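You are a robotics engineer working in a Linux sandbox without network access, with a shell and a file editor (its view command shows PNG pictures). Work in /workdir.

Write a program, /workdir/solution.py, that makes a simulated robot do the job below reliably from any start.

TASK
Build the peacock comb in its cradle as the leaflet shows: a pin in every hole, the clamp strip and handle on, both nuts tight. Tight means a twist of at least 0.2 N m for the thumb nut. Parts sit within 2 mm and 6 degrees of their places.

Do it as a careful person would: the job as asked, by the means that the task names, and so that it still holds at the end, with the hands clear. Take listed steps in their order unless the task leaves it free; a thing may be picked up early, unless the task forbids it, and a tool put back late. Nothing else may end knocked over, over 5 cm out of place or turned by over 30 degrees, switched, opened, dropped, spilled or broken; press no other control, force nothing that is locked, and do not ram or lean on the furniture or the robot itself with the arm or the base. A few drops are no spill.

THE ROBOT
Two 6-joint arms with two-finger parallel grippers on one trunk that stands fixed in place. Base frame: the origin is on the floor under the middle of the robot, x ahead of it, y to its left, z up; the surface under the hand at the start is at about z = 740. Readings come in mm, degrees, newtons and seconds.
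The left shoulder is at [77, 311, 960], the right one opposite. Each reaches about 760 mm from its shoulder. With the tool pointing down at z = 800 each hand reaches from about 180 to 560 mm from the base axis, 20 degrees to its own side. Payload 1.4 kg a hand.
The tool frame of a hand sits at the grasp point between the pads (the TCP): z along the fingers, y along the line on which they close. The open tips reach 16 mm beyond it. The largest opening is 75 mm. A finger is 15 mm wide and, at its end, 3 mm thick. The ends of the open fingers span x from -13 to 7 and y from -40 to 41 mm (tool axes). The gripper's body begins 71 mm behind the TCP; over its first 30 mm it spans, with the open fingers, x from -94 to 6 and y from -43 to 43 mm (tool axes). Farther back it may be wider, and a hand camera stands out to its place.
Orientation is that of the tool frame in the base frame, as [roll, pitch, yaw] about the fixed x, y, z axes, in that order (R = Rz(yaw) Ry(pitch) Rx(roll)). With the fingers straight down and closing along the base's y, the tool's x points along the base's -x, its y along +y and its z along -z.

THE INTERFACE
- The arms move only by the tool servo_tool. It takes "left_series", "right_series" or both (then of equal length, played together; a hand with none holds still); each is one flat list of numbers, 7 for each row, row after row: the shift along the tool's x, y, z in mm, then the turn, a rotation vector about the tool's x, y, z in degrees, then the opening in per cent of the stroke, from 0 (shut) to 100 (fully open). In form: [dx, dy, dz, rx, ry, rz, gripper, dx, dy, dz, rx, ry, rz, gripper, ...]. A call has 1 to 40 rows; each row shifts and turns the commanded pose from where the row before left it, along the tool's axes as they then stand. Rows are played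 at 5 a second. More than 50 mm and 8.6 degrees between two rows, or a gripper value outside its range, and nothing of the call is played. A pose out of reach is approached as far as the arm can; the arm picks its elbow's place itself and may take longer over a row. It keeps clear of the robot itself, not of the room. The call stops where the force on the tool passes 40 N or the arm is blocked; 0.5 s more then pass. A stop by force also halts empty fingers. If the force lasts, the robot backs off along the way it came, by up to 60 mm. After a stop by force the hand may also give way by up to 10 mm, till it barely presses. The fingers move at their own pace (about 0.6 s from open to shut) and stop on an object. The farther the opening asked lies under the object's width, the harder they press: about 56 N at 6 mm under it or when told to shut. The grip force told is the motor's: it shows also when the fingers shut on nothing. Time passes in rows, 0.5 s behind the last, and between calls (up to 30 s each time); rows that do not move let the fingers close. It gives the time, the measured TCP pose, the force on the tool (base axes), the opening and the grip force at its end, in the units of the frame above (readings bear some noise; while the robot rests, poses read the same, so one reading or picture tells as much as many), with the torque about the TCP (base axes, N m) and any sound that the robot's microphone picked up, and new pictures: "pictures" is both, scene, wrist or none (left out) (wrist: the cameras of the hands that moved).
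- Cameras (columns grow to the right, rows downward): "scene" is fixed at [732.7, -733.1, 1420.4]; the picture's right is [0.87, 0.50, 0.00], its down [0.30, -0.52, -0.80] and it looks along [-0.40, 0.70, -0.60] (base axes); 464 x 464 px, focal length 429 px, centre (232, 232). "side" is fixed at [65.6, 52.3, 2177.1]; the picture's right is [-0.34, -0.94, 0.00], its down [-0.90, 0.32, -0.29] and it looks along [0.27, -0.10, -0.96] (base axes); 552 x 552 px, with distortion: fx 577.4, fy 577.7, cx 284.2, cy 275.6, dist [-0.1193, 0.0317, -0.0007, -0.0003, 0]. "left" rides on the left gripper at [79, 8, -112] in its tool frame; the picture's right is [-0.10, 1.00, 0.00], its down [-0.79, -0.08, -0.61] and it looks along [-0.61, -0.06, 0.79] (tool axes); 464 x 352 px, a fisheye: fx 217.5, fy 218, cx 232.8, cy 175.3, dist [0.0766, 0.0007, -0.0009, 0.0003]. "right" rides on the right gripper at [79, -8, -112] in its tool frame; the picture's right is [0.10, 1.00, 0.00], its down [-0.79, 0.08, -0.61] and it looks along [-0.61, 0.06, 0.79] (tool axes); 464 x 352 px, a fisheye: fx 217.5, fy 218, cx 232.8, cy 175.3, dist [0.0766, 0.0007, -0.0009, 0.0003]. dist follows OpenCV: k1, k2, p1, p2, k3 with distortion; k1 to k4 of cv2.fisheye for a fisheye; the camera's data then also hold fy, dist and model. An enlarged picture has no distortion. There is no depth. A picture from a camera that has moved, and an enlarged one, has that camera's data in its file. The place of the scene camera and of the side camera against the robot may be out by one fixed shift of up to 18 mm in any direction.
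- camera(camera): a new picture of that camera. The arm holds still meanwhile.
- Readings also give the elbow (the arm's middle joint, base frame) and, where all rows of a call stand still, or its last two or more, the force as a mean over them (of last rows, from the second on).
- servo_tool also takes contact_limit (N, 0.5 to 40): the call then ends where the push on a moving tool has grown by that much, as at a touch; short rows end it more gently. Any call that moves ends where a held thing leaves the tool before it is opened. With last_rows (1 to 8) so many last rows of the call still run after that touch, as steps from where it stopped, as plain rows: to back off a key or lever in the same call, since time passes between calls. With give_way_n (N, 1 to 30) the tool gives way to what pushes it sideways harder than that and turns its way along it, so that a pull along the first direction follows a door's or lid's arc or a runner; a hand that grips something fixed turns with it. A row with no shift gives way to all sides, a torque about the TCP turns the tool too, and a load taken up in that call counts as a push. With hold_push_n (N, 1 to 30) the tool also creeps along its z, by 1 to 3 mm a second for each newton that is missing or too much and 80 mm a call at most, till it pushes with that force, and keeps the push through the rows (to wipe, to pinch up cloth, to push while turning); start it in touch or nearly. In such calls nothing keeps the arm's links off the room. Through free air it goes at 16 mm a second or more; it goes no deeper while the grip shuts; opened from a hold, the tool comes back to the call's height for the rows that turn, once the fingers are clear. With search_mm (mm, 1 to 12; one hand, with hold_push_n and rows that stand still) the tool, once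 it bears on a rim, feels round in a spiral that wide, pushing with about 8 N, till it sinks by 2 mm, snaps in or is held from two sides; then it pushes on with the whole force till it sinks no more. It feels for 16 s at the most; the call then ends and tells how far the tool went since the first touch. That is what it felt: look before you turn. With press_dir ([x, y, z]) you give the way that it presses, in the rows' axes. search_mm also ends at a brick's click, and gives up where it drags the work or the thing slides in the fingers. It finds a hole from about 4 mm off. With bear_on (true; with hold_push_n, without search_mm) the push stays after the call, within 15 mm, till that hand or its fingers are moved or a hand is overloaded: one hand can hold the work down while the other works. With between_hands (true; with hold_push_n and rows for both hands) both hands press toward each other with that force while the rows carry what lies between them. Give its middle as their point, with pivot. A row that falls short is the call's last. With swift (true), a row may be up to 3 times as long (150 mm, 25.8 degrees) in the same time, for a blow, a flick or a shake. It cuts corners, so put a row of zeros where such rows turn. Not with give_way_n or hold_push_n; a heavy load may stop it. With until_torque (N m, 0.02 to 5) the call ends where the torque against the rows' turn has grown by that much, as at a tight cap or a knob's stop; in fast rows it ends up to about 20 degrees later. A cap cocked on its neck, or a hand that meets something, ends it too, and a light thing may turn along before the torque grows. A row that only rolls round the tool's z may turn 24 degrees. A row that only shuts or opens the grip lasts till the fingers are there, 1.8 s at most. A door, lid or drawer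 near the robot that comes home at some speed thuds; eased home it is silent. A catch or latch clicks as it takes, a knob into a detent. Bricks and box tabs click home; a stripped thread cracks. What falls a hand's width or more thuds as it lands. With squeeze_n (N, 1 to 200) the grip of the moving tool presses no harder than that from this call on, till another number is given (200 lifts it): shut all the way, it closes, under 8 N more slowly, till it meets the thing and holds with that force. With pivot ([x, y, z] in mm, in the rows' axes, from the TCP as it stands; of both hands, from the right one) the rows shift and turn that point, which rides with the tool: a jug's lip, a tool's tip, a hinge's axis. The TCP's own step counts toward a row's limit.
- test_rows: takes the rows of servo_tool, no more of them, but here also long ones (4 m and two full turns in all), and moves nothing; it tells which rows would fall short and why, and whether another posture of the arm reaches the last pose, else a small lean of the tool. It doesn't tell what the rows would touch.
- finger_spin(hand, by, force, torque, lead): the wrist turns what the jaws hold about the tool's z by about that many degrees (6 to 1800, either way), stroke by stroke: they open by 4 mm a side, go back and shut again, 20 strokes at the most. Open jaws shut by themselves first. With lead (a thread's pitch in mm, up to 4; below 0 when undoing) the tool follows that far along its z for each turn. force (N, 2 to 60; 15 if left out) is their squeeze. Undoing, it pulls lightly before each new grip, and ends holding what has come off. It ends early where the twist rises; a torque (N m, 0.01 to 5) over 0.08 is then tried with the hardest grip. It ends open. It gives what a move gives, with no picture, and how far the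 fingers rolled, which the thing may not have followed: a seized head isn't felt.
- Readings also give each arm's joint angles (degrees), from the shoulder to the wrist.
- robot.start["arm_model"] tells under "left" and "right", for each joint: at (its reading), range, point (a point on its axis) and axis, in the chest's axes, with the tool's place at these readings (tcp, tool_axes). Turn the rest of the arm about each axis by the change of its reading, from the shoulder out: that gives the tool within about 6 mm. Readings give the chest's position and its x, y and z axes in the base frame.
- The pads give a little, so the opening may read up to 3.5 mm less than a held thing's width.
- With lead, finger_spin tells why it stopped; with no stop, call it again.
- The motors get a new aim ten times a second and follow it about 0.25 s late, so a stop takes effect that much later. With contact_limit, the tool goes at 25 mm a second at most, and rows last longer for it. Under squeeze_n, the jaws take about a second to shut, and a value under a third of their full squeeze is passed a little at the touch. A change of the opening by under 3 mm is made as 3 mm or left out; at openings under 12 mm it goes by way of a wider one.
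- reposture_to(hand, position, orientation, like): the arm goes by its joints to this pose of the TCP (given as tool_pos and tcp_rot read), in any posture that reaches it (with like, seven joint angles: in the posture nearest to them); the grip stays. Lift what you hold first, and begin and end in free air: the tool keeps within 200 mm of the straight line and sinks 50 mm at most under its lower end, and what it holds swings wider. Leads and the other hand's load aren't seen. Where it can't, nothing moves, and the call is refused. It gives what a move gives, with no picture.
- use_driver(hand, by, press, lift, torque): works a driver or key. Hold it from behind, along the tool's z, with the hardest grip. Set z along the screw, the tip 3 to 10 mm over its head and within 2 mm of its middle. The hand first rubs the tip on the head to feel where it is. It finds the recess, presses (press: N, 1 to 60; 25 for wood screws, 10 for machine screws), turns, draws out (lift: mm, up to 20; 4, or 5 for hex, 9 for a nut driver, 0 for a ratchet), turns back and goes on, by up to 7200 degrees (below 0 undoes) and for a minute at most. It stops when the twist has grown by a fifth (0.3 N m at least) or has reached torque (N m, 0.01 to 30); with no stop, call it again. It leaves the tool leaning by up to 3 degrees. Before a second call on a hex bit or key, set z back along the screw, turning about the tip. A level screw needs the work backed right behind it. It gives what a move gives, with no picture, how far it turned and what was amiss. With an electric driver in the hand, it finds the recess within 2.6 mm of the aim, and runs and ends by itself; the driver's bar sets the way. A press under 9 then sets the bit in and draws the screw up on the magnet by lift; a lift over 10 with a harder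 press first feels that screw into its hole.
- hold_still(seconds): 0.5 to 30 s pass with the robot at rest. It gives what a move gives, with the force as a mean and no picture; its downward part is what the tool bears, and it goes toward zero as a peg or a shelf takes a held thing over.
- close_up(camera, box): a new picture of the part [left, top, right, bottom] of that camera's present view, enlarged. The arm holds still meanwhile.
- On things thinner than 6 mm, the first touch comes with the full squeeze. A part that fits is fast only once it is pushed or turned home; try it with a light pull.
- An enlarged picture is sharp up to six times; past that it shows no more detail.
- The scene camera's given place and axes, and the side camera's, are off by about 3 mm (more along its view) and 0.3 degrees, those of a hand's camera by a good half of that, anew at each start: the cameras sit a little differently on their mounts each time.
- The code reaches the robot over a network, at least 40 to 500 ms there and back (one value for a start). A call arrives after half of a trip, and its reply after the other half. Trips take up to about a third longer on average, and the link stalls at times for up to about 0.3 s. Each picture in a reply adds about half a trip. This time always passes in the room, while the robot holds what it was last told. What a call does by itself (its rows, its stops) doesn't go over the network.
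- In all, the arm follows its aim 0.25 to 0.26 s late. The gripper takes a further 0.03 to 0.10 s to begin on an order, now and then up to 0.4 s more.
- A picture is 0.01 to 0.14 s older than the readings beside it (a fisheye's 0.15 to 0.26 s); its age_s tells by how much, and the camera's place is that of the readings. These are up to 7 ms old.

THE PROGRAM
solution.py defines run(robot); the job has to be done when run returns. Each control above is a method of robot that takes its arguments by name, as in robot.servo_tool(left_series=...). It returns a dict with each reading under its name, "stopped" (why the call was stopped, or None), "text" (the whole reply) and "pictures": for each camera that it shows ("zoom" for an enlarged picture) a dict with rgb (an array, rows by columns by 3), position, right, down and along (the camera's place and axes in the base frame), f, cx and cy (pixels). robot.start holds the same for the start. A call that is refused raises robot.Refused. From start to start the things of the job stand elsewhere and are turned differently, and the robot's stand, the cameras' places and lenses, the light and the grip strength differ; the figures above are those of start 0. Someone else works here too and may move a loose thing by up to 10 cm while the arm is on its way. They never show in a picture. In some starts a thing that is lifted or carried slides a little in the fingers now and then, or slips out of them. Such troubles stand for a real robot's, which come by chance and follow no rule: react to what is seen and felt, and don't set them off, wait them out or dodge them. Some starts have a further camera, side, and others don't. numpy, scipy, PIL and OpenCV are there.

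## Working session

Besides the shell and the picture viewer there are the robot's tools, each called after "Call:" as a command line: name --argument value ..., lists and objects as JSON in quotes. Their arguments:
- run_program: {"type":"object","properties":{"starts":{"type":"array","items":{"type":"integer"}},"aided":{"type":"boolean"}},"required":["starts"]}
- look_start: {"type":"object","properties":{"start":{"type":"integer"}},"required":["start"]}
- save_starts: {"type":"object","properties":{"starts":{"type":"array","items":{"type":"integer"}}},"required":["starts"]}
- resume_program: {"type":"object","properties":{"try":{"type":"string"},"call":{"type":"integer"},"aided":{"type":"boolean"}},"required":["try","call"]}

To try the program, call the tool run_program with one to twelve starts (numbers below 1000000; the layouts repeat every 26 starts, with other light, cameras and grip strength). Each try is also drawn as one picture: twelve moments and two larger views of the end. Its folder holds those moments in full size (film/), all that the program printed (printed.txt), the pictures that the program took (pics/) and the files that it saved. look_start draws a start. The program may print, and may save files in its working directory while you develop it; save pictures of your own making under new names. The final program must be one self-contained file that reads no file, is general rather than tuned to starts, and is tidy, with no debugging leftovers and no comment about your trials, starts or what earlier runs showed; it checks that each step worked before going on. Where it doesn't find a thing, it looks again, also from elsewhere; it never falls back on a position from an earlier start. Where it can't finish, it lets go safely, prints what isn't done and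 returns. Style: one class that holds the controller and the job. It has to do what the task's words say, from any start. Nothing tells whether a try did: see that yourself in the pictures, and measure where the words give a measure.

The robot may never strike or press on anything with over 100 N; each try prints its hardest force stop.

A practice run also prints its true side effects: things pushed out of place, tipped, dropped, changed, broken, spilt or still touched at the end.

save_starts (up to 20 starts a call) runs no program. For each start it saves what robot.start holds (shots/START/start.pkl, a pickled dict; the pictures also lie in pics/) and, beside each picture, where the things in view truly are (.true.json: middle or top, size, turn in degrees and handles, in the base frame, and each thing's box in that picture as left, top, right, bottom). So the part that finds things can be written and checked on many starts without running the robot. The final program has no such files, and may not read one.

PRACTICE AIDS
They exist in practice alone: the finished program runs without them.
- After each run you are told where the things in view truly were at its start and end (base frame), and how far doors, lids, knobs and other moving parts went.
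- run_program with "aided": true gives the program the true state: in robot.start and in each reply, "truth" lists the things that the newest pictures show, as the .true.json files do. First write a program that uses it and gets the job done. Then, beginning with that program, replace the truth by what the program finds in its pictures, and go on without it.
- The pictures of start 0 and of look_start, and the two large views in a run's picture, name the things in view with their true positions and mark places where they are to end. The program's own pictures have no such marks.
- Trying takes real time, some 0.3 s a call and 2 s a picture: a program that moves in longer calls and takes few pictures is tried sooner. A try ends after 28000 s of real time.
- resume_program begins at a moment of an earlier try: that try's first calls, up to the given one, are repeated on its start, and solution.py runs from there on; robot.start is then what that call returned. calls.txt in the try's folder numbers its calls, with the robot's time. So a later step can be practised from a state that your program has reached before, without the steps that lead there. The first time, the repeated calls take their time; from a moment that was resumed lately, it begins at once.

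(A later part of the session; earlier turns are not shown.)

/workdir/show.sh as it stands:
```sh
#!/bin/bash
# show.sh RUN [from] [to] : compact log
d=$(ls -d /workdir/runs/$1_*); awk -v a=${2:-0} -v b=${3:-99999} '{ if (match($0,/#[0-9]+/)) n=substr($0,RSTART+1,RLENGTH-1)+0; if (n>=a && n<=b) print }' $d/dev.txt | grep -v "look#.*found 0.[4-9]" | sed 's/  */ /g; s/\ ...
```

```bash
cd /workdir; ./show.sh 012 0 75 | grep -v snap | cut -c1-190 | head -90
```

```text
#1 l t5 r4 at [-243.6 460.7 1011.5] err [0.4 0.3 1. 0.4 -0.3 0.] dq [2.5 -1.7 1.8 0.2 -0.9 2.2] F [1.8, 1.2, 0.9] [0.02, -0.01, -0.05] gap 75.1 0.0
#2 r t7 r6 at [-245.1 -419.6 1011.3] err [-0.4 -0. 1.3 -0.2 -0.3 -0.] dq [4.8 -1.4 1.9 0. -0.7 4.5] F [2.1, -1.5, 1.0] [0.03, -0.01, -0.01] gap 75.1 0.0
#3 l t12 r20 at [-131.2 119.3 937.4] err [-1.2 -0.7 -2.6 -0.4 0.8 -0.3] dq [61.3 16.2 -3.8 -26.9 -0.2 29.2] F [-1.9, 2.4, -0.5] [-0.01, 0.05, -0.07] gap 75.1 0.1
#4 l t16 r8 at [-150.8 30.7 880.4] err [-0.8 0.7 0.4 -0. 0.1 0.2] dq [11.8 20.5 -18.2 6.4 0.3 0.8] F [-2.5, 3.8, -0.4] [-0.04, 0.02, -0.03] gap 75.1 0.0
fingers [1.51 1.13 -1.37 0.13 -0.4 -0.1] 0.5499181720030121
#7 l t24 r25 at [-127.4 119.6 965.7] err [0.1 0.8 0.3 0.2 -0. -0.] dq [-14.5 -39. 39.4 -31.9 -9.3 -12.4] F [2.3, -1.9, 0.8] [0.04, 0.02, 0.03] gap 75.1 0.1
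#8 r t29 r18 at [-130.9 -119.7 938.] err [-0.9 0.3 -2. -0.2 0.6 0.] dq [55.9 12. 1.7 -28.3 -0.1 29.3] F [0.0, -1.1, 1.9] [-0.02, 0.02, 0.06] gap 75.1 0.0
#9 r t33 r8 at [-150.5 -31.7 880.4] err [-0.5 -1.7 0.4 -0.1 0. -0.1] dq [14.2 18.5 -12.9 2.8 1.2 -2.] F [-2.7, -3.3, -0.2] [0.03, -0.01, -0.04] gap 75.1 0.0
fingers [0.67 0.64 0.09 -0.05 -0.39 -0.08] 0.5314573483466634
#12 r t40 r23 at [-125. -116.8 964.7] err [1. -1.1 0.4 -0. 0.3 -0.2] dq [-16.9 -35.8 32.1 -26.8 -13.3 -17.8] F [1.5, 0.9, 1.1] [-0.02, 0.04, -0.05] gap 75.1 0.0
PLAN pin left 0.8823920224328159 [-5.84 0. 18.09] [0.59 0. -0.81] [0.57 -0.15 -0.81] [0.51 -0.29 -0.81]
#13 r t44 r8 at [-135.3 -40.3 961.8] err [1.8 -1.6 -1.3 -0.3 -0. 0.1] dq [13.5 5.5 -4.9 -2.8 8. 10.8] F [-0.7, 0.1, 0.9] [-0.01, 0.04, -0.06] gap 75.1 0.0
#14 l t50 r19 at [14. 201.1 863.9] err [-0.4 -0.4 -1.2 -0.1 -0. 0.1] dq [-15.1 28. -12.6 -14.9 8.9 12.] F [-0.1, 0.3, 1.4] [0.01, 0.01, -0.05] gap 25.9 0.1
 measure pin [20.6 199.75 806.82] [0.02 0.04 -15.] moved [0.6 -0.25 -0.18 0.02 0.03 -0.] found 0.47 n 149 [0.32 0.11 0.24 0.12 0.28 0.]
#16 l t52 r2 at [14.6 200.6 839.3] err [-0.3 -0.7 -1.6 0.1 0. -0.] dq [0.3 2.3 2.4 -4.4 0.5 -0.] F [0.4, 0.8, 2.0] [-0.02, 0.05, -0.02] gap 25.9 0.1
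 measure pin [20.87 199.51 806.72] [0.07 0.13 -15.] moved [0.27 -0.24 -0.1 0.06 0.09 -0.] found 0.44 n 157 [0.35 0.11 0.19 0.12 0.28 0.]
#18 l t54 r3 at [14.9 201.5 825.3] err [-0.4 0.5 -0.6 -0. -0. 0.1] dq [-0.1 1.6 0.8 -2.4 -0. -0.] F [0.2, -1.1, 0.7] [0.03, 0.07, 0.02] gap 25.9 0.2
#19 l t56 r0 at [14.4 201.8 824.3] err [-0.4 0.3 -1. 0. 0.2 0.] dq F [-0.3, -0.9, 2.4] [0.04, 0.05, 0.02] gap 10.3 55.6
 grip [4.61 -1.1 18.18] [-0.59 -0. -0.81]
#20 l t59 r9 at [13.9 202.3 886.8] err [-0.6 -0. -3.3 0. 0.3 -0.] dq [-0. -6.2 -6.9 13.1 -0. -0.] F [0.2, 0.4, -1.1] [0.07, -0.08, 0.0] gap 10.3 56.3
#21 l t63 r13 at [-16. 81.5 889.8] err [0.4 0.1 -1.4 0.1 0.3 0.2] dq [14.6 2.7 -5.1 1.8 -0.3 -0.3] F [0.5, -0.2, 0.8] [0.02, 0.03, -0.02] gap 10.3 55.5
 look#23 r zoom [-0.08 0.04 0.06 0. 0.03 0.01] found 0.08 n 564 UNSURE
 measure pin [-10.71 77.98 872.41] [0.6 1.55 -29.87] moved [0.43 0.82 0.04 0.68 1.04 0.] found 0.33 n 280 [0.16 0.11 0.09 0.17 0.25 0.]
 grip [4.62 -0.17 18.12] [-0.6 -0. -0.8]
 miss 8.356956690198318
#24 l t66 r2 at [-13.5 79.5 881.9] err [0.4 0.3 -0.7 0.2 -0.1 -0.4] dq [0. 1.1 0. -1.2 0. 0.9] F [-0.1, -0.7, 0.6] [0.01, 0.02, 0.0] gap 10.3 56.1
#25 l t67 r1 at [-13.8 79. 881.9] err [-0.1 -0.2 0.1 -0.1 0.1 0.1] dq [0. 0. 0. 0. 0. 0.5] F [-0.2, 0.1, 0.6] [0.08, 0.01, -0.02] gap 10.3 56.1
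 miss 1.1287168871443993
 look#28 r zoom [-0.09 0.04 0.07 0. 0.02 0.01] found 0.07 n 605 UNSURE
 measure pin [-8.18 75.76 864.51] [-0.33 1.36 -29.03] moved [-0.11 0.26 0.12 -0.37 -0.19 0.01] found 0.35 n 273 [0.14 0.1 0.08 0.16 0.23 0.]
 grip [4.73 0. 17.89] [-0.6 0. -0.8]
#29 l t71 r5 at [-15.4 80. 869.8] err [0.4 -0.2 1.6 -0.1 -0.2 -0.] dq [0. 1.6 0. 0. 0. 0.] F [-1.4, 1.0, 0.4] [-0.01, 0.0, -0.01] gap 10.3 55.8
 look#31 r zoom [-0.02 -0. 0.03 0. 0.01 -0.] found 0.04 n 666 UNSURE
 measure pin [-10.33 77.15 852.82] [0.13 2.61 -29.02] moved [-0.33 0.19 0.29 0.07 -0.15 -0.] found 0.32 n 250 [0.16 0.11 0.09 0.19 0.28 0.01]
 grip [4.89 0.01 17.44] [-0.6 -0. -0.8]
#32 l t76 r12 at [-16.1 80.6 826.4] err [0.5 0.3 0.7 -0. 0.1 0.2] dq [0.2 2.4 8.4 -13.3 -0.1 -0.9] F [0.8, 0.4, 1.5] [0.06, 0.13, 0.01] gap 10.3 55.6
 look#34 r zoom [-0.07 0.07 0.11 0.01 0.01 0.01] found 0.09 n 482 UNSURE
 measure pin [-10.43 76.85 809.25] [0.17 0.88 -29.77] moved [0.66 -0.56 -0.28 0.31 0.55 -0.] found 0.41 n 172 [0.21 0.14 0.1 0.2 0.29 0.]
 grip [4.37 -0.15 18.16] [-0.61 -0. -0.8]
#35 l t79 r0 at [-16.4 80.2 826.2] err [0.3 -0.4 -0.3 -0.1 -0.2 -0.] dq F [0.9, 0.2, 2.2] [0.0, 0.13, 0.0] gap 26.3 0.0
#36 l t80 r3 at [-16.5 80.1 864.2] err [-0.1 -0.1 -2. -0.1 -0.1 -0.] dq [-0. -3.9 -3.7 7.7 -0. -0.] F [-1.0, 0.5, -1.5] [-0.03, -0.05, 0.01] gap 26.3 0.1
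 look#38 r zoom [-0.03 0.05 0.1 0. 0.01 -0.] found 0.07 n 620 UNSURE
 measure pin [-11.32 77.27 809.76] [-0.02 0.33 -29.77] moved [-0.89 0.42 0.51 -0.32 -0.47 0.] found 0.36 n 230 [0.1 0.07 0.11 0.13 0.19 0.]
PLAN pin left 0.8939568630936774 [-5.84 0. 18.09] [0.59 0. -0.81] [0.57 -0.15 -0.81] [0.51 -0.29 -0.81]
#39 r t85 r5 at [-136.5 -80.7 965.2] err [0.5 2. 2.1 0.4 -0.3 -0.1] dq [-6.3 -5.2 4.8 0.5 -3.8 -4.7] F [1.7, 2.9, 0.4] [-0.04, 0.03, -0.03] gap 75.1 0.1
#40 l t89 r12 at [14.5 243.4 865.6] err [0.2 -0.1 0.5 -0. -0.1 0.1] dq [-20.4 -4.3 6.5 -0.9 -3.2 -4.8] F [-2.2, 1.0, 0.8] [0.02, 0.01, -0.02] gap 26.3 0.1
 look#41 l zoom [0.01 0. 0.01 0. -0. -0.] found 0.00 n 341 UNSURE
 measure pin [22.81 241.17 807.54] [0.09 0.05 -15.] moved [2.81 -0.83 0.54 0.1 0.04 -0.] found 0.43 n 139 [0.32 0.11 0.24 0.12 0.28 0.]
#42 l t92 r2 at [16.8 243. 840.7] err [-0.3 0.3 -0.9 -0.1 0.2 0.1] dq [0.2 3.1 1.3 -4.2 0.2 -0.2] F [0.7, 0.1, 1.6] [-0.02, 0.05, -0.01] gap 26.3 0.0
 measure pin [22.39 241.44 807.62] [0.19 0.06 -15.] moved [-0.42 0.27 0.08 0.1 -0. -0.] found 0.22 n 149 [0.38 0.13 0.23 0.13 0.28 0.]
#44 l t94 r3 at [16.6 242.5 827.3] err [-0.2 -0.4 0.6 -0.2 0.2 -0.] dq [0.1 1.4 1.2 -2.8 0.3 -0.1] F [0.5, -0.3, 2.0] [-0.04, 0.03, -0.04] gap 26.3 0.1
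#45 l t96 r1 at [16.2 243.1 825.5] err [-0. 0.2 -0.2 0. 0. -0.1] dq [0. 0.2 0. 0. 0. -0.4] F [-1.2, 0.4, 0.2] [-0.02, -0.01, 0.03] gap 26.3 0.0
#46 l t97 r0 at [16.1 243.1 825.1] err [-0.1 0. -0.5 0.1 0.1 -0.1] dq F [-0.5, 0.0, 1.5] [-0.02, 0.02, -0.01] gap 10.3 56.3
 grip [4.7 0.19 17.91] [-0.58 0. -0.81]
#47 l t100 r9 at [15.1 243. 888.3] err [-0.9 0.1 -2.6 0.1 0.2 -0.] dq [-0. -6.2 -7. 13.3 -0. -0.] F [-0.2, 0.2, -2.2] [-0.01, -0.05, 0.02] gap 10.3 56.3
#48 l t104 r16 at [-17.6 36.1 890.7] err [-0.8 -0. -0.4 0.1 0.1 -0.2] dq [25. 9.3 -15.3 5.4 5.4 8.5] F [-0.1, 0.6, 0.9] [0.0, 0.07, -0.06] gap 10.3 56.1
 measure pin [-14.41 34.54 873.6] [-0.04 0.42 -30.22] moved [-2.95 1.52 0.35 -0.22 0.39 0.] found 0.38 n 287 [0.11 0.08 0.09 0.14 0.18 0.]
 grip [7.19 -0.01 15.7] [-0.59 0.01 -0.81]
 miss 11.157245110375426
#51 l t108 r2 at [-13.3 34.2 881.1] err [-0.6 0.6 -0.6 0.1 0.2 0.1] dq [0. 1.4 0. -1.8 0. -0.4] F [-1.1, 0.4, 0.2] [0.01, 0.01, 0.02] gap 10.3 55.5
 miss 1.2713643568373263
 measure pin [-10.45 32.34 863.94] [0.42 0.38 -30.48] moved [0.05 -0.04 -0.2 0.36 0.09 -0.] found 0.29 n 280 [0.12 0.09 0.09 0.15 0.19 0.]
 grip [7.25 -0.02 15.91] [-0.59 0. -0.81]
#55 l t111 r5 at [-14.8 35.1 867.9] err [0.3 -0.1 0. -0.1 -0.1 0.] dq [0. 1.5 0. 0. 0. 0.] F [-1.3, 0.6, 0.4] [-0.04, 0.0, -0.03] gap 10.3 56.0
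 look#57 r zoom [0.16 0.02 0.09 -0.02 0.04 0.] found 0.38 n 584 
 measure pin [-12.07 33.76 851.14] [1.31 1.81 -30.45] moved [-0.1 0.21 0.25 0.43 -0.04 -0.01] found 0.37 n 244 [0.12 0.09 0.1 0.17 0.23 0.01]
 grip [7.27 0.11 15.59] [-0.59 -0. -0.81]
#58 l t116 r11 at [-13.9 35.9 826.7] err [0. 1.2 1. 0. 0.2 0.1] dq [-0.1 2.3 7.3 -11.7 -0.3 0.7] F [-0.5, 0.0, 3.4] [0.15, 0.08, -0.02] gap 10.3 55.8
 look#60 r zoom [-0.28 -0. -0.26 -0.01 0.01 0.01] found 0.37 n 457 
 measure pin [-11.43 34.14 809.62] [-0.26 0. -29.9] moved [-0.1 -0.25 -0.24 -0.3 -0.02 0.] found 0.37 n 183 [0.16 0.11 0.1 0.15 0.23 0.]
 grip [7.38 -0.15 15.81] [-0.59 0. -0.81]
#61 l t118 r0 at [-14.4 36.1 825.8] err [-0.2 0.1 -0.9 0. 0.1 0.] dq F [-0.3, -0.4, 1.4] [0.09, 0.05, -0.04] gap 26.3 0.1
#62 l t120 r3 at [-14.3 36.2 864.6] err [0.1 0.1 -1.2 0. 0.1 -0.] dq [-0. -3.5 -3.9 7.4 -0. -0.] F [-0.1, -0.6, -0.8] [-0.01, -0.04, 0.0] gap 26.3 0.0
 measure pin [-11.99 34.48 810.13] [-0.01 -0.08 -29.9] moved [-0.57 0.33 0.52 0.22 -0.15 0.] found 0.49 n 231 [0.08 0.05 0.08 0.11 0.15 0.]
PLAN pin right 0.8919160238269561 [-5.84 0. 18.09] [0.59 0. -0.81] [0.57 0.15 -0.81] [0.51 0.29 -0.81]
#65 l t129 r22 at [-137.8 109.7 964.5] err [0.8 1.9 0.3 -0. -0.1 0.5] dq [-1.4 -36.7 26.6 9.3 -9.5 -13.] F [2.8, -2.5, 1.8] [0.06, 0.04, 0.06] gap 75.1 0.0
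#66 r t134 r18 at [13.5 -201.2 864.8] err [-0.8 0.3 -0.3 -0.1 0.2 0.1] dq [-20.9 28.4 -12.7 -14.4 5.8 7.1] F [0.1, -0.5, 1.5] [-0.02, 0.06, 0.0] gap 26.3 0.1
 measure pin [20.61 -199.75 806.86] [-0.02 0.07 15.] moved [0.61 0.25 -0.14 -0.03 0.07 0.] found 0.46 n 150 [0.33 0.11 0.24 0.12 0.28 0.]
#68 r t136 r2 at [14.5 -200.1 840.8] err [-0.5 1.2 -0.1 0. 0.2 0.1] dq [-0.1 2.6 1.9 -4.7 -0. -0.1] F [-0.4, 0.2, 0.1] [0.03, 0.04, -0.05] gap 26.3 0.1
 measure pin [20.83 -199.5 806.84] [-0.03 0.17 15.] moved [0.22 0.26 -0.03 -0.03 0.1 0.] found 0.42 n 156 [0.34 0.12 0.2 0.12 0.28 0.]
#70 r t139 r3 at [14.5 -200.9 826.4] err [-0.8 0.1 0.4 0. 0. -0.] dq [-0. 1.7 1.1 -2.9 0.1 -0.] F [0.2, -0.5, 2.0] [0.01, 0.05, -0.01] gap 26.3 0.1
#71 r t140 r0 at [14.2 -200.8 825.3] err [-0.3 0.1 -1. 0. 0.1 0.] dq F [-0.7, 0.4, 1.7] [0.0, 0.07, 0.02] gap 10.3 55.6
 grip [5.45 -0.52 18.96] [-0.59 0. -0.81]
#72 r t143 r9 at [14. -200.6 888.5] err [-0.3 0.1 -2.9 -0. 0.2 0.] dq [-0. -6.4 -6.8 13.3 -0. -0.] F [0.4, 0.3, -1.6] [-0.02, -0.05, -0.02] gap 10.3 56.3
#73 r t146 r10 at [-16.4 -15. 892.1] err [0.6 -1.1 -0.3 0. 0.3 -0.2] dq [22.9 7.3 -12.1 4.2 4.5 6.5] F [-2.6, -3.4, -1.3] [0.02, -0.06, 0.01] gap 10.3 55.7
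 measure pin [-11.68 -12.43 873.78] [0.46 0.77 29.86] moved [-0.6 0.3 0.11 0.23 0.57 -0.] found 0.33 n 287 [0.12 0.09 0.09 0.15 0.19 0.]
 grip [5.69 0.03 18.66] [-0.59 -0.01 -0.81]
 miss 8.900219827100399
```

```bash
cd /workdir; ./show.sh 020 | grep -v snap | grep -v TRUE | cut -c1-190 | head -70; ./show.sh 020 | grep -v snap | cut -c1-190 | tail -48
```

```text
#2 r t827 r4 at [-5.4 -106.9 905.] err [-1.8 -1.6 0.2 -0.1 0.2 -0.1] dq [-0. -1.4 -9. 10.5 -0. -0.] F [-1.1, 0.8, -2.2] [-0.01, -0.02, -0.02] gap 38.2 0.1
PLAN left 0.25561792425778834 [0.47 0. -0.88] [0.41 -0.23 -0.88]
#3 r t835 r25 at [-221.5 -422.4 1001.4] err [-1.5 -3.3 1.4 0.3 0.1 -0.1] dq [-54.4 -47. 41.4 3.1 -24.1 -79.5] F [2.4, -0.8, 1.3] [-0.02, 0.02, -0.04] gap 38.2 0.0
#4 l t839 r10 at [-84.3 -43.5 814.7] err [1.9 -0.7 1.1 -0.1 -0.3 -0.4] dq [10.3 27.5 -10.3 -10.5 15.5 20.8] F [-2.3, 2.7, 0.3] [0.03, 0.04, -0.04] gap 41.9 0.1
 look#5 l zoom [0. -0. -0. 0. 0. 0.] found 0.00 n 0 UNSURE
 measure nut [-83.67 -45.77 753.08] [-0.09 -0.05 -45.] moved [-0.67 0.23 0.08 -0.1 -0.02 -0.] found 0.37 n 202 [0.19 0.21 0.22 0.26 0.26 0.]
#6 l t842 r2 at [-87.8 -42.2 789.4] err [-0.9 0.3 -0.3 0.1 0.2 -0.2] dq [0.1 2. 2.5 -4.3 0.1 0.6] F [0.9, 0.1, 0.9] [0.06, 0.04, -0.04] gap 41.9 0.1
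 measure nut [-83.5 -45.9 753.03] [-0.2 -0.05 -45.] moved [0.16 -0.12 -0.05 -0.1 0.05 -0.] found 0.44 n 218 [0.18 0.19 0.17 0.24 0.25 0.]
#8 l t844 r3 at [-86.4 -42.9 775.8] err [0.3 -0.3 1.2 0.1 0. -0.1] dq [-0. 1.6 0.8 -2.7 0. 0.2] F [-0.7, 0.3, 2.4] [0.02, 0.04, 0.02] gap 41.9 0.1
#9 l t846 r1 at [-86.6 -42.8 774.5] err [0.2 -0.4 0.7 -0.1 -0.1 -0.] dq [0. 0.2 0. 0. 0. 0.] F [0.1, 0.1, 0.6] [0.03, 0.04, -0.01] gap 41.9 0.1
#10 l t848 r0 at [-86.9 -42.2 773.8] err [-0.3 0.6 -0.8 0.1 -0.1 -0.1] dq F [-1.3, 0.8, 0.5] [0.0, 0.03, 0.03] gap 24.3 56.1
 grip [5.3 -0.15 20.67] [-0.47 0. -0.88]
#11 l t850 r4 at [-88.5 -41. 794.] err [-1.6 1.2 -4.8 0.4 0.5 0.] dq [-0. -2.6 -1.4 4.1 -0. -0.] F [-1.0, 0.2, -2.4] [-0.04, -0.01, 0.01] gap 24.3 56.5
#12 l t857 r22 at [-6. 109.6 880.7] err [-1.7 -1. -1.3 0.2 0.2 0.1] dq [-20.3 -11. -1.6 12.4 -2.2 -4.8] F [0.7, 0.5, 1.1] [0.02, 0.07, -0.03] gap 24.3 56.0
#13 r t864 r23 at [-122. -10.6 975.2] err [4. -2.9 5.9 0.2 -0.7 -0.4] dq [71.3 13.5 -1.1 -37.2 2. 16.8] F [-0.4, -0.6, 0.6] [-0.06, -0.01, 0.05] gap 75.1 0.1
 measure nut [-1.7 107.29 859.07] [-0.27 0.18 -29.84] moved [0.43 -0.11 -0.39 -0.44 -0.1 0.] found 0.51 n 219 [0.08 0.05 0.05 0.36 0.32 0.]
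 grip [5.1 -0.03 21.21] [-0.46 0.01 -0.89]
 miss 6.182840744230633
#16 l t867 r2 at [-6. 111. 870.2] err [-2.6 1.2 -3.5 0.4 0.8 -0.] dq [0. 0.9 0. -0.9 0. -1.3] F [-2.2, 0.9, -0.1] [-0.04, 0.04, 0.05] gap 24.3 55.8
#17 l t868 r1 at [-4.5 110.2 873.] err [-1.1 0.5 -0.3 0.1 0.2 0.] dq [0. 0. -0.6 0. 0. 0.] F [-2.8, 0.9, -1.9] [-0.01, 0.01, -0.02] gap 24.3 56.0
 miss 1.5772328697078435
 miss 1.5772328697078435
 miss 1.5772328697078435
 measure nut [0.02 107.71 851.61] [0.11 0.83 -31.05] moved [0.03 -0.01 0.06 -0.25 0.26 0.] found 0.48 n 223 [0.08 0.06 0.05 0.37 0.34 0.01]
 grip [5.05 -0.02 21.18] [-0.46 0.01 -0.89]
#21 l t873 r5 at [-4.4 110.1 863.1] err [2.3 -1.2 3.7 -0.4 -0.8 -0.] dq [0. 1.6 0. 0. 0. 0.] F [-3.9, 1.3, -0.2] [0.0, 0.0, -0.01] gap 24.3 56.0
 measure nut [-0.06 107.76 842.41] [0.22 1.72 -31.06] moved [0.04 -0.02 0.32 0.02 0.15 0.] found 0.47 n 216 [0.08 0.06 0.05 0.37 0.33 0.01]
 grip [4.87 -0.02 20.91] [-0.47 0.02 -0.88]
STATE 23
#24 l t876 r2 at [-4.3 110. 859.1] err [0.8 -0.4 -0.2 -0.1 -0.1 -0.] dq [0. 0.5 0. 0. 0. 0.] F [-2.9, 1.5, 0.6] [-0.08, -0.04, 0.01] gap 24.3 56.1
 measure nut [-0.14 107.95 837.96] [-0.72 -0.02 -31.05] moved [-0.01 0.12 -0.18 -1.51 -1.75 0.03] found 0.48 n 219 [0.08 0.06 0.05 0.39 0.36 0.02]
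 grip [5.01 0.08 21.04] [-0.43 0.02 -0.9]
#27 l t879 r0 at [-4.1 109.9 859.7] err [0.2 -0.2 0.6 -0.1 -0. 0.] dq F [-2.4, 2.2, 0.4] [-0.04, 0.01, 0.05] gap 42.3 0.1
#28 l t881 r3 at [-3.7 109.6 897.1] err [0.4 -0.4 -2.6 0. -0. -0.] dq [-0. -1.9 -6. 8. -0. -0.] F [-0.2, -0.1, -1.8] [-0.01, -0.04, -0.05] gap 42.3 0.2
 measure nut [-0.14 107.6 838.04] [-0.62 -0.42 -31.05] moved [-0. -0.35 0.08 -0.01 -0.41 0.] found 0.44 n 293 [0.1 0.09 0.06 0.43 0.42 0.]
STATE 30
SWEEP left 4.849698189716284 27 (28, 65)
#31 r t889 r22 at [-222.4 -420. 1000.] err [-2.4 -0.9 0. 0.5 0.5 0.2] dq [-69.8 -13.2 1.8 36.6 -1.7 -15.9] F [1.7, 0.4, -0.4] [-0.05, 0.0, 0.0] gap 75.1 0.0
#32 l t896 r23 at [-3. 104.5 890.3] err [0.3 -1. 1.7 -0.4 -0.1 0.] dq [4.6 10.6 -16.8 21.3 27.9 72.8] F [-4.1, 3.4, -1.3] [-0.04, 0.01, -0.01] gap 38.3 0.1
#33 l t898 r1 at [-4.2 104.3 856.7] err [-0.6 -0.4 -2. -0.1 -0.2 -0.] dq [0.2 0.8 5.8 -6.4 0.3 -0.] F [0.5, 0.3, 0.5] [-0.02, 0.03, -0.04] gap 38.3 0.0
#34 l t900 r1 at [-3.9 104.6 857.8] err [-0.3 -0.2 -0.8 -0.1 0.2 0.] dq [0. -0.2 0. 0. 0.2 -0.2] F [1.0, -0.1, -0.9] [-0.02, -0.02, 0.03] gap 38.3 0.0
#35 l t901 r0 at [-3.9 105. 857.9] err [0. 0.4 0.1 0.1 0. -0.1] dq F [3.8, -2.2, -0.4] [-0.07, 0.0, 0.01] gap 24.5 55.9
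#36 l t908 r26 at [0.3 111.2 856.5] err [0.7 -1.2 -0.2 -0. -0.1 0.1] dq [-9.5 0.1 0.3 -0. -52.5 -134.6] F [-5.6, 1.1, -0.4] [-0.02, -0.12, 0.04] gap 24.5 56.4
STROKE 129.89263382263508 True
#37 l t911 r0 at [0.8 112.4 856.7] err [0.4 1.2 0.2 0. 0.1 0.1] dq F [-0.7, 0.2, 0.2] [0.0, 0.02, 0.0] gap 38.5 0.0
 measure nut [0.4 106.95 837.56] [-0.61 -0.02 -31.05] moved [0.54 -0.65 -0.13 0.12 0.38 -0.] found 0.43 n 281 [0.08 0.13 0.06 0.35 0.42 0.01]
STATE 40
#41 l t920 r27 at [-3.3 103.7 858.5] err [-0.2 -0.4 0.3 -0.3 -0.1 -0.4] dq [9.4 0.1 -0.8 0.7 52.2 134.7] F [-4.2, 2.7, -0.3] [-0.08, 0.02, -0.06] gap 38.5 0.0
#42 l t921 r0 at [-4. 104.4 858.9] err [-0.7 0.7 0.4 0.5 0.1 0.3] dq F [-4.9, 3.8, -0.4] [-0.18, -0.06, -0.05] gap 24.7 56.1
#43 l t928 r26 at [-0.3 112.6 858.5] err [0.3 0.8 0.8 0.1 0. 0.2] dq [-9.3 -0.6 1.5 -1.4 -52.2 -134.6] F [-5.0, 0.7, 0.3] [0.06, -0.01, 0.08] gap 24.7 56.1
STROKE 129.7742203668366 True
#44 l t930 r0 at [-0.2 112.4 858.7] err [0.1 -0.2 0.3 -0. -0. 0.] dq F [0.5, -0.3, 0.1] [0.05, -0.01, -0.01] gap 37.6 0.0
#45 l t937 r27 at [-3.2 102.8 859.3] err [-0.1 -1.2 1.5 -0. -0. -0.1] dq [9.2 0.8 -1.4 1.1 51.8 134.4] F [-3.8, 2.5, -0.3] [-0.07, -0.02, -0.04] gap 37.6 0.0
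#46 l t938 r1 at [-2.7 104.1 859.2] err [0.3 0.2 1.4 0. -0.2 -0.] dq [0. 0.2 0. 0. 0.4 0.] F [-1.8, 1.7, 0.9] [0.0, 0.0, -0.03] gap 37.6 0.1
#47 l t940 r0 at [-3.2 104.8 859.1] err [-0.5 0.7 -0.1 0.2 0.1 -0.1] dq F [1.4, -0.4, 3.0] [-0.11, -0.09, 0.01] gap 24.1 55.8
#48 l t947 r26 at [-0.1 112.3 858.8] err [-0.4 -0.1 1. -0.3 -0. 0.2] dq [-9.5 -1. 2.3 -2.1 -52.7 -134.7] F [-5.4, 0.3, 0.0] [0.1, 0.04, 0.02] gap 24.1 56.6
STROKE 129.7625740259283 True
#49 l t948 r0 at [-0.1 112.2 859.] err [-0. -0.1 0.2 -0. -0. 0.] dq F [0.6, -0.4, 0.2] [0.01, -0.01, 0.02] gap 38.2 0.0
#50 l t955 r27 at [-3.8 103.3 858.1] err [-0.7 -0.7 0.7 -0.3 -0.1 -0.1] dq [9.4 1.3 -2.3 1.9 52.4 134.4] F [-2.8, 3.4, -0.8] [-0.04, -0.04, -0.02] gap 38.2 0.1
#51 l t957 r0 at [-4.1 104.3 858.4] err [-0.3 1. 0.3 0.3 -0. 0.3] dq F [-3.8, 2.5, 0.0] [-0.11, -0.12, -0.04] gap 24.5 55.8
#52 l t963 r26 at [-0.3 113. 858.] err [0.2 1.3 0.9 0.3 -0.2 0.3] dq [-9.3 -0.2 0.9 -1. -52.1 -134.6] F [-4.4, 1.0, -0.6] [0.06, 0.01, 0.08] gap 24.5 55.8
STROKE 129.66403425719113 True
#53 l t965 r0 at [-0.4 112.9 858.2] err [-0.1 -0.1 0.1 0. 0. 0.1] dq F [0.5, 1.0, 0.4] [0.0, -0.02, 0.02] gap 38.5 0.0
#54 l t972 r27 at [-3.5 103.4 858.7] err [-0.4 -0.7 1.6 -0.4 -0.1 -0.] dq [9.2 1. -1.7 1.2 51.6 134.] F [-4.2, 3.2, 0.3] [-0.07, -0.03, -0.06] gap 38.5 0.2
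#55 l t974 r1 at [-3.6 104.6 856.2] err [-0.4 0.5 -0.9 0.1 -0. -0.] dq [0. 0.2 0. 0. 0.3 0.3] F [1.2, -0.3, 0.4] [0.0, 0.06, -0.03] gap 38.5 0.0
#56 l t975 r0 at [-3.3 104.8 856.] err [0.3 0.2 -0.2 0.1 -0.1 0.1] dq F [-2.1, 1.7, 1.5] [-0.1, 0.04, -0.04] gap 24.7 55.6
#57 l t984 r26 at [-0.4 112. 855.4] err [-0.6 -0.3 0.7 0. -0.1 0.4] dq [-9.3 -0.1 0.6 -0.7 -52.4 -134.6] F [-4.7, 1.1, -0.3] [0.01, 0.03, 0.04] gap 24.7 56.1
STROKE 129.5725222738993 True
#58 l t986 r0 at [-0.5 112. 855.6] err [-0.1 -0.1 0.1 0. 0. 0.] dq F [-0.7, 0.5, -0.4] [0.0, 0.01, 0.01] gap 37.6 0.0
#59 l t994 r27 at [-3.5 103. 858.6] err [-0.4 -1.1 1.9 -0.5 -0.2 -0.1] dq [9.2 0.8 -2. 1.8 52. 133.6] F [-2.2, 3.3, -0.7] [-0.03, 0.0, -0.05] gap 37.6 0.0
 TRUE thumb nut [511.0, -129.0, 840.0] -172.0 0 [832.0, 847.0] {}
#168 l t1332 r2 at [-1.4 103.3 856.8] err [1.6 -0.3 5.4 0.1 -0.3 0.1] dq [0. 0. 1.1 0. 0.3 1.6] F [1.7, -0.4, 0.5] [-0.07, 0.07, -0.02] gap 37.6 0.1
 TRUE clamp strip [511.0, -21.0, 825.0] -90.0 0 [821.0, 830.0] {}
 TRUE thumb nut [512.0, 87.0, 839.0] 28.0 0 [832.0, 847.0] {}
 TRUE thumb nut [511.0, -129.0, 840.0] -172.0 0 [832.0, 847.0] {}
#169 l t1333 r1 at [-1. 101.8 857.] err [1.9 -1.6 5.5 -0.2 -0.2 0.1] dq [0. 0.6 0. 0. -0.2 -0.3] F [-0.5, 0.4, 1.0] [0.04, 0.03, 0.01] gap 37.6 0.1
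 TRUE clamp strip [511.0, -21.0, 825.0] -90.0 0 [820.0, 829.0] {}
 TRUE thumb nut [511.0, 87.0, 839.0] 28.0 0 [832.0, 847.0] {}
 TRUE thumb nut [511.0, -129.0, 840.0] -172.0 0 [832.0, 847.0] {}
#170 l t1335 r2 at [-0.7 101.7 856.1] err [1.9 -1.4 4.7 -0.2 -0.2 0.3] dq [0. 0.7 0. 0. 0. -1.2] F [-3.1, 2.1, 0.2] [-0.04, 0.0, 0.04] gap 37.6 0.0
 TRUE clamp strip [511.0, -21.0, 825.0] -90.0 0 [821.0, 830.0] {}
 TRUE thumb nut [512.0, 87.0, 839.0] 28.0 0 [832.0, 847.0] {}
 TRUE thumb nut [511.0, -129.0, 840.0] -172.0 0 [832.0, 847.0] {}
#171 l t1337 r3 at [-1.7 102.4 858.8] err [1.3 -1. 7. -0.2 -0.2 0.2] dq [0. 0. 1. 0. 0.3 2.2] F [-0.3, 0.1, -0.1] [-0.03, 0.04, -0.04] gap 37.6 0.0
 TRUE clamp strip [511.0, -21.0, 825.0] -90.0 0 [821.0, 830.0] {}
 TRUE thumb nut [512.0, 87.0, 839.0] 28.0 0 [832.0, 847.0] {}
 TRUE thumb nut [511.0, -129.0, 840.0] -172.0 0 [832.0, 847.0] {}
#172 l t1339 r1 at [-2.1 102.5 855.1] err [0.9 -0.7 3.5 -0. -0. 0.] dq [0. 0.9 0. 0. 0. 0.] F [-4.2, 2.8, -0.8] [-0.04, -0.03, -0.01] gap 37.6 0.0
 TRUE clamp strip [511.0, -21.0, 825.0] -90.0 0 [821.0, 830.0] {}
 TRUE thumb nut [512.0, 87.0, 839.0] 28.0 0 [832.0, 847.0] {}
 TRUE thumb nut [511.0, -129.0, 840.0] -172.0 0 [832.0, 847.0] {}
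#173 l t1340 r1 at [-1.7 102.1 856.2] err [1.1 -0.8 4.6 -0. -0.1 -0.] dq [0. 0.4 0. 0. 0. 0.] F [-3.8, 3.0, 0.2] [0.01, 0.0, -0.02] gap 37.6 0.0
 TRUE clamp strip [511.0, -21.0, 825.0] -90.0 0 [821.0, 830.0] {}
 TRUE thumb nut [512.0, 87.0, 839.0] 28.0 0 [832.0, 847.0] {}
 TRUE thumb nut [511.0, -129.0, 840.0] -172.0 0 [832.0, 847.0] {}
#174 l t1342 r1 at [-1.6 102. 856.4] err [1.1 -0.9 4.7 -0.1 -0.2 0.1] dq [0. 0.6 0. 0. 0. -0.3] F [-4.6, 3.6, 0.2] [-0.02, -0.01, 0.03] gap 37.6 0.1
 TRUE clamp strip [511.0, -21.0, 825.0] -90.0 1 [821.0, 830.0] {}
 TRUE thumb nut [511.0, 88.0, 839.0] 28.0 0 [832.0, 847.0] {}
 TRUE thumb nut [511.0, -128.0, 840.0] -172.0 0 [832.0, 847.0] {}
#175 l t1343 r0 at [-3.5 103.6 856.4] err [-1.8 1.6 0. 0.6 0.4 0.] dq F [-5.3, 4.3, -1.0] [-0.16, -0.08, 0.04] gap 24.7 55.6
 !! call 176 servo_tool stopped in row 22 (left hand): the held thing left the tool; the commanded pose is now the measured one ['stopped in row 22 (left hand): the held thing left the tool;
 TRUE clamp strip [600.0, -23.0, 802.0] -91.0 159 [791.0, 812.0] {}
 TRUE thumb nut [597.0, 85.0, 788.0] 156.0 159 [775.0, 801.0] {}
 TRUE thumb nut [593.0, -131.0, 788.0] -11.0 159 [776.0, 800.0] {}
#176 l t1348 r26 at [1. 109.4 861.5] err [2.6 -2. 6.4 -0.3 -0.5 30.6] dq [-8.6 -11.8 22.3 -20.7 -50.4 -134.3] F [-1.3, 1.0, 0.0] [0.02, -0.06, 0.1] gap 0.0 43.4
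STROKE 99.36006119218398 False
 TRUE clamp strip [636.0, -23.0, 772.0] -83.0 95 [749.0, 794.0] {}
 TRUE thumb nut [609.0, 83.0, 773.0] 109.0 95 [756.0, 790.0] {}
 TRUE thumb nut [634.0, -132.0, 766.0] -49.0 95 [751.0, 782.0] {}
#177 l t1350 r0 at [0.7 108.1 861.8] err [-0.3 -1.2 0.3 0.1 -0.1 -0.1] dq F [0.3, -0.5, -0.9] [0.0, 0.0, 0.01] gap 38.0 0.1
 look#178 l zoom [0.33 -0.04 -0.39 -0.02 0.02 0.01] found 0.25 n 120 UNSURE
 look#179 r zoom [-0.04 -0.02 -0.03 0. -0. -0.01] found 0.32 n 371 
 measure nut [0.49 106.37 830.28] [-1.07 0.75 -31.06] moved [0.32 -0.33 -0.31 -0.01 0.56 -0.01] found 0.04 n 231 [0.2 0.23 0.19 0.84 0.82 0.01]
STATE 179
 look#180 l zoom [0.28 -0.03 -0.27 -0.03 -0.01 0.02] found 0.27 n 115 UNSURE
 look#181 r zoom [-0.03 -0.02 -0.02 0. -0. -0.01] found 0.32 n 372 
 measure nut [0.78 106.06 829.94] [-1.29 1.27 -31.06] moved [0.29 -0.31 -0.33 -0.07 0.54 -0.01] found 0.05 n 216 [0.19 0.22 0.18 0.81 0.77 0.02]
STATE 181
```

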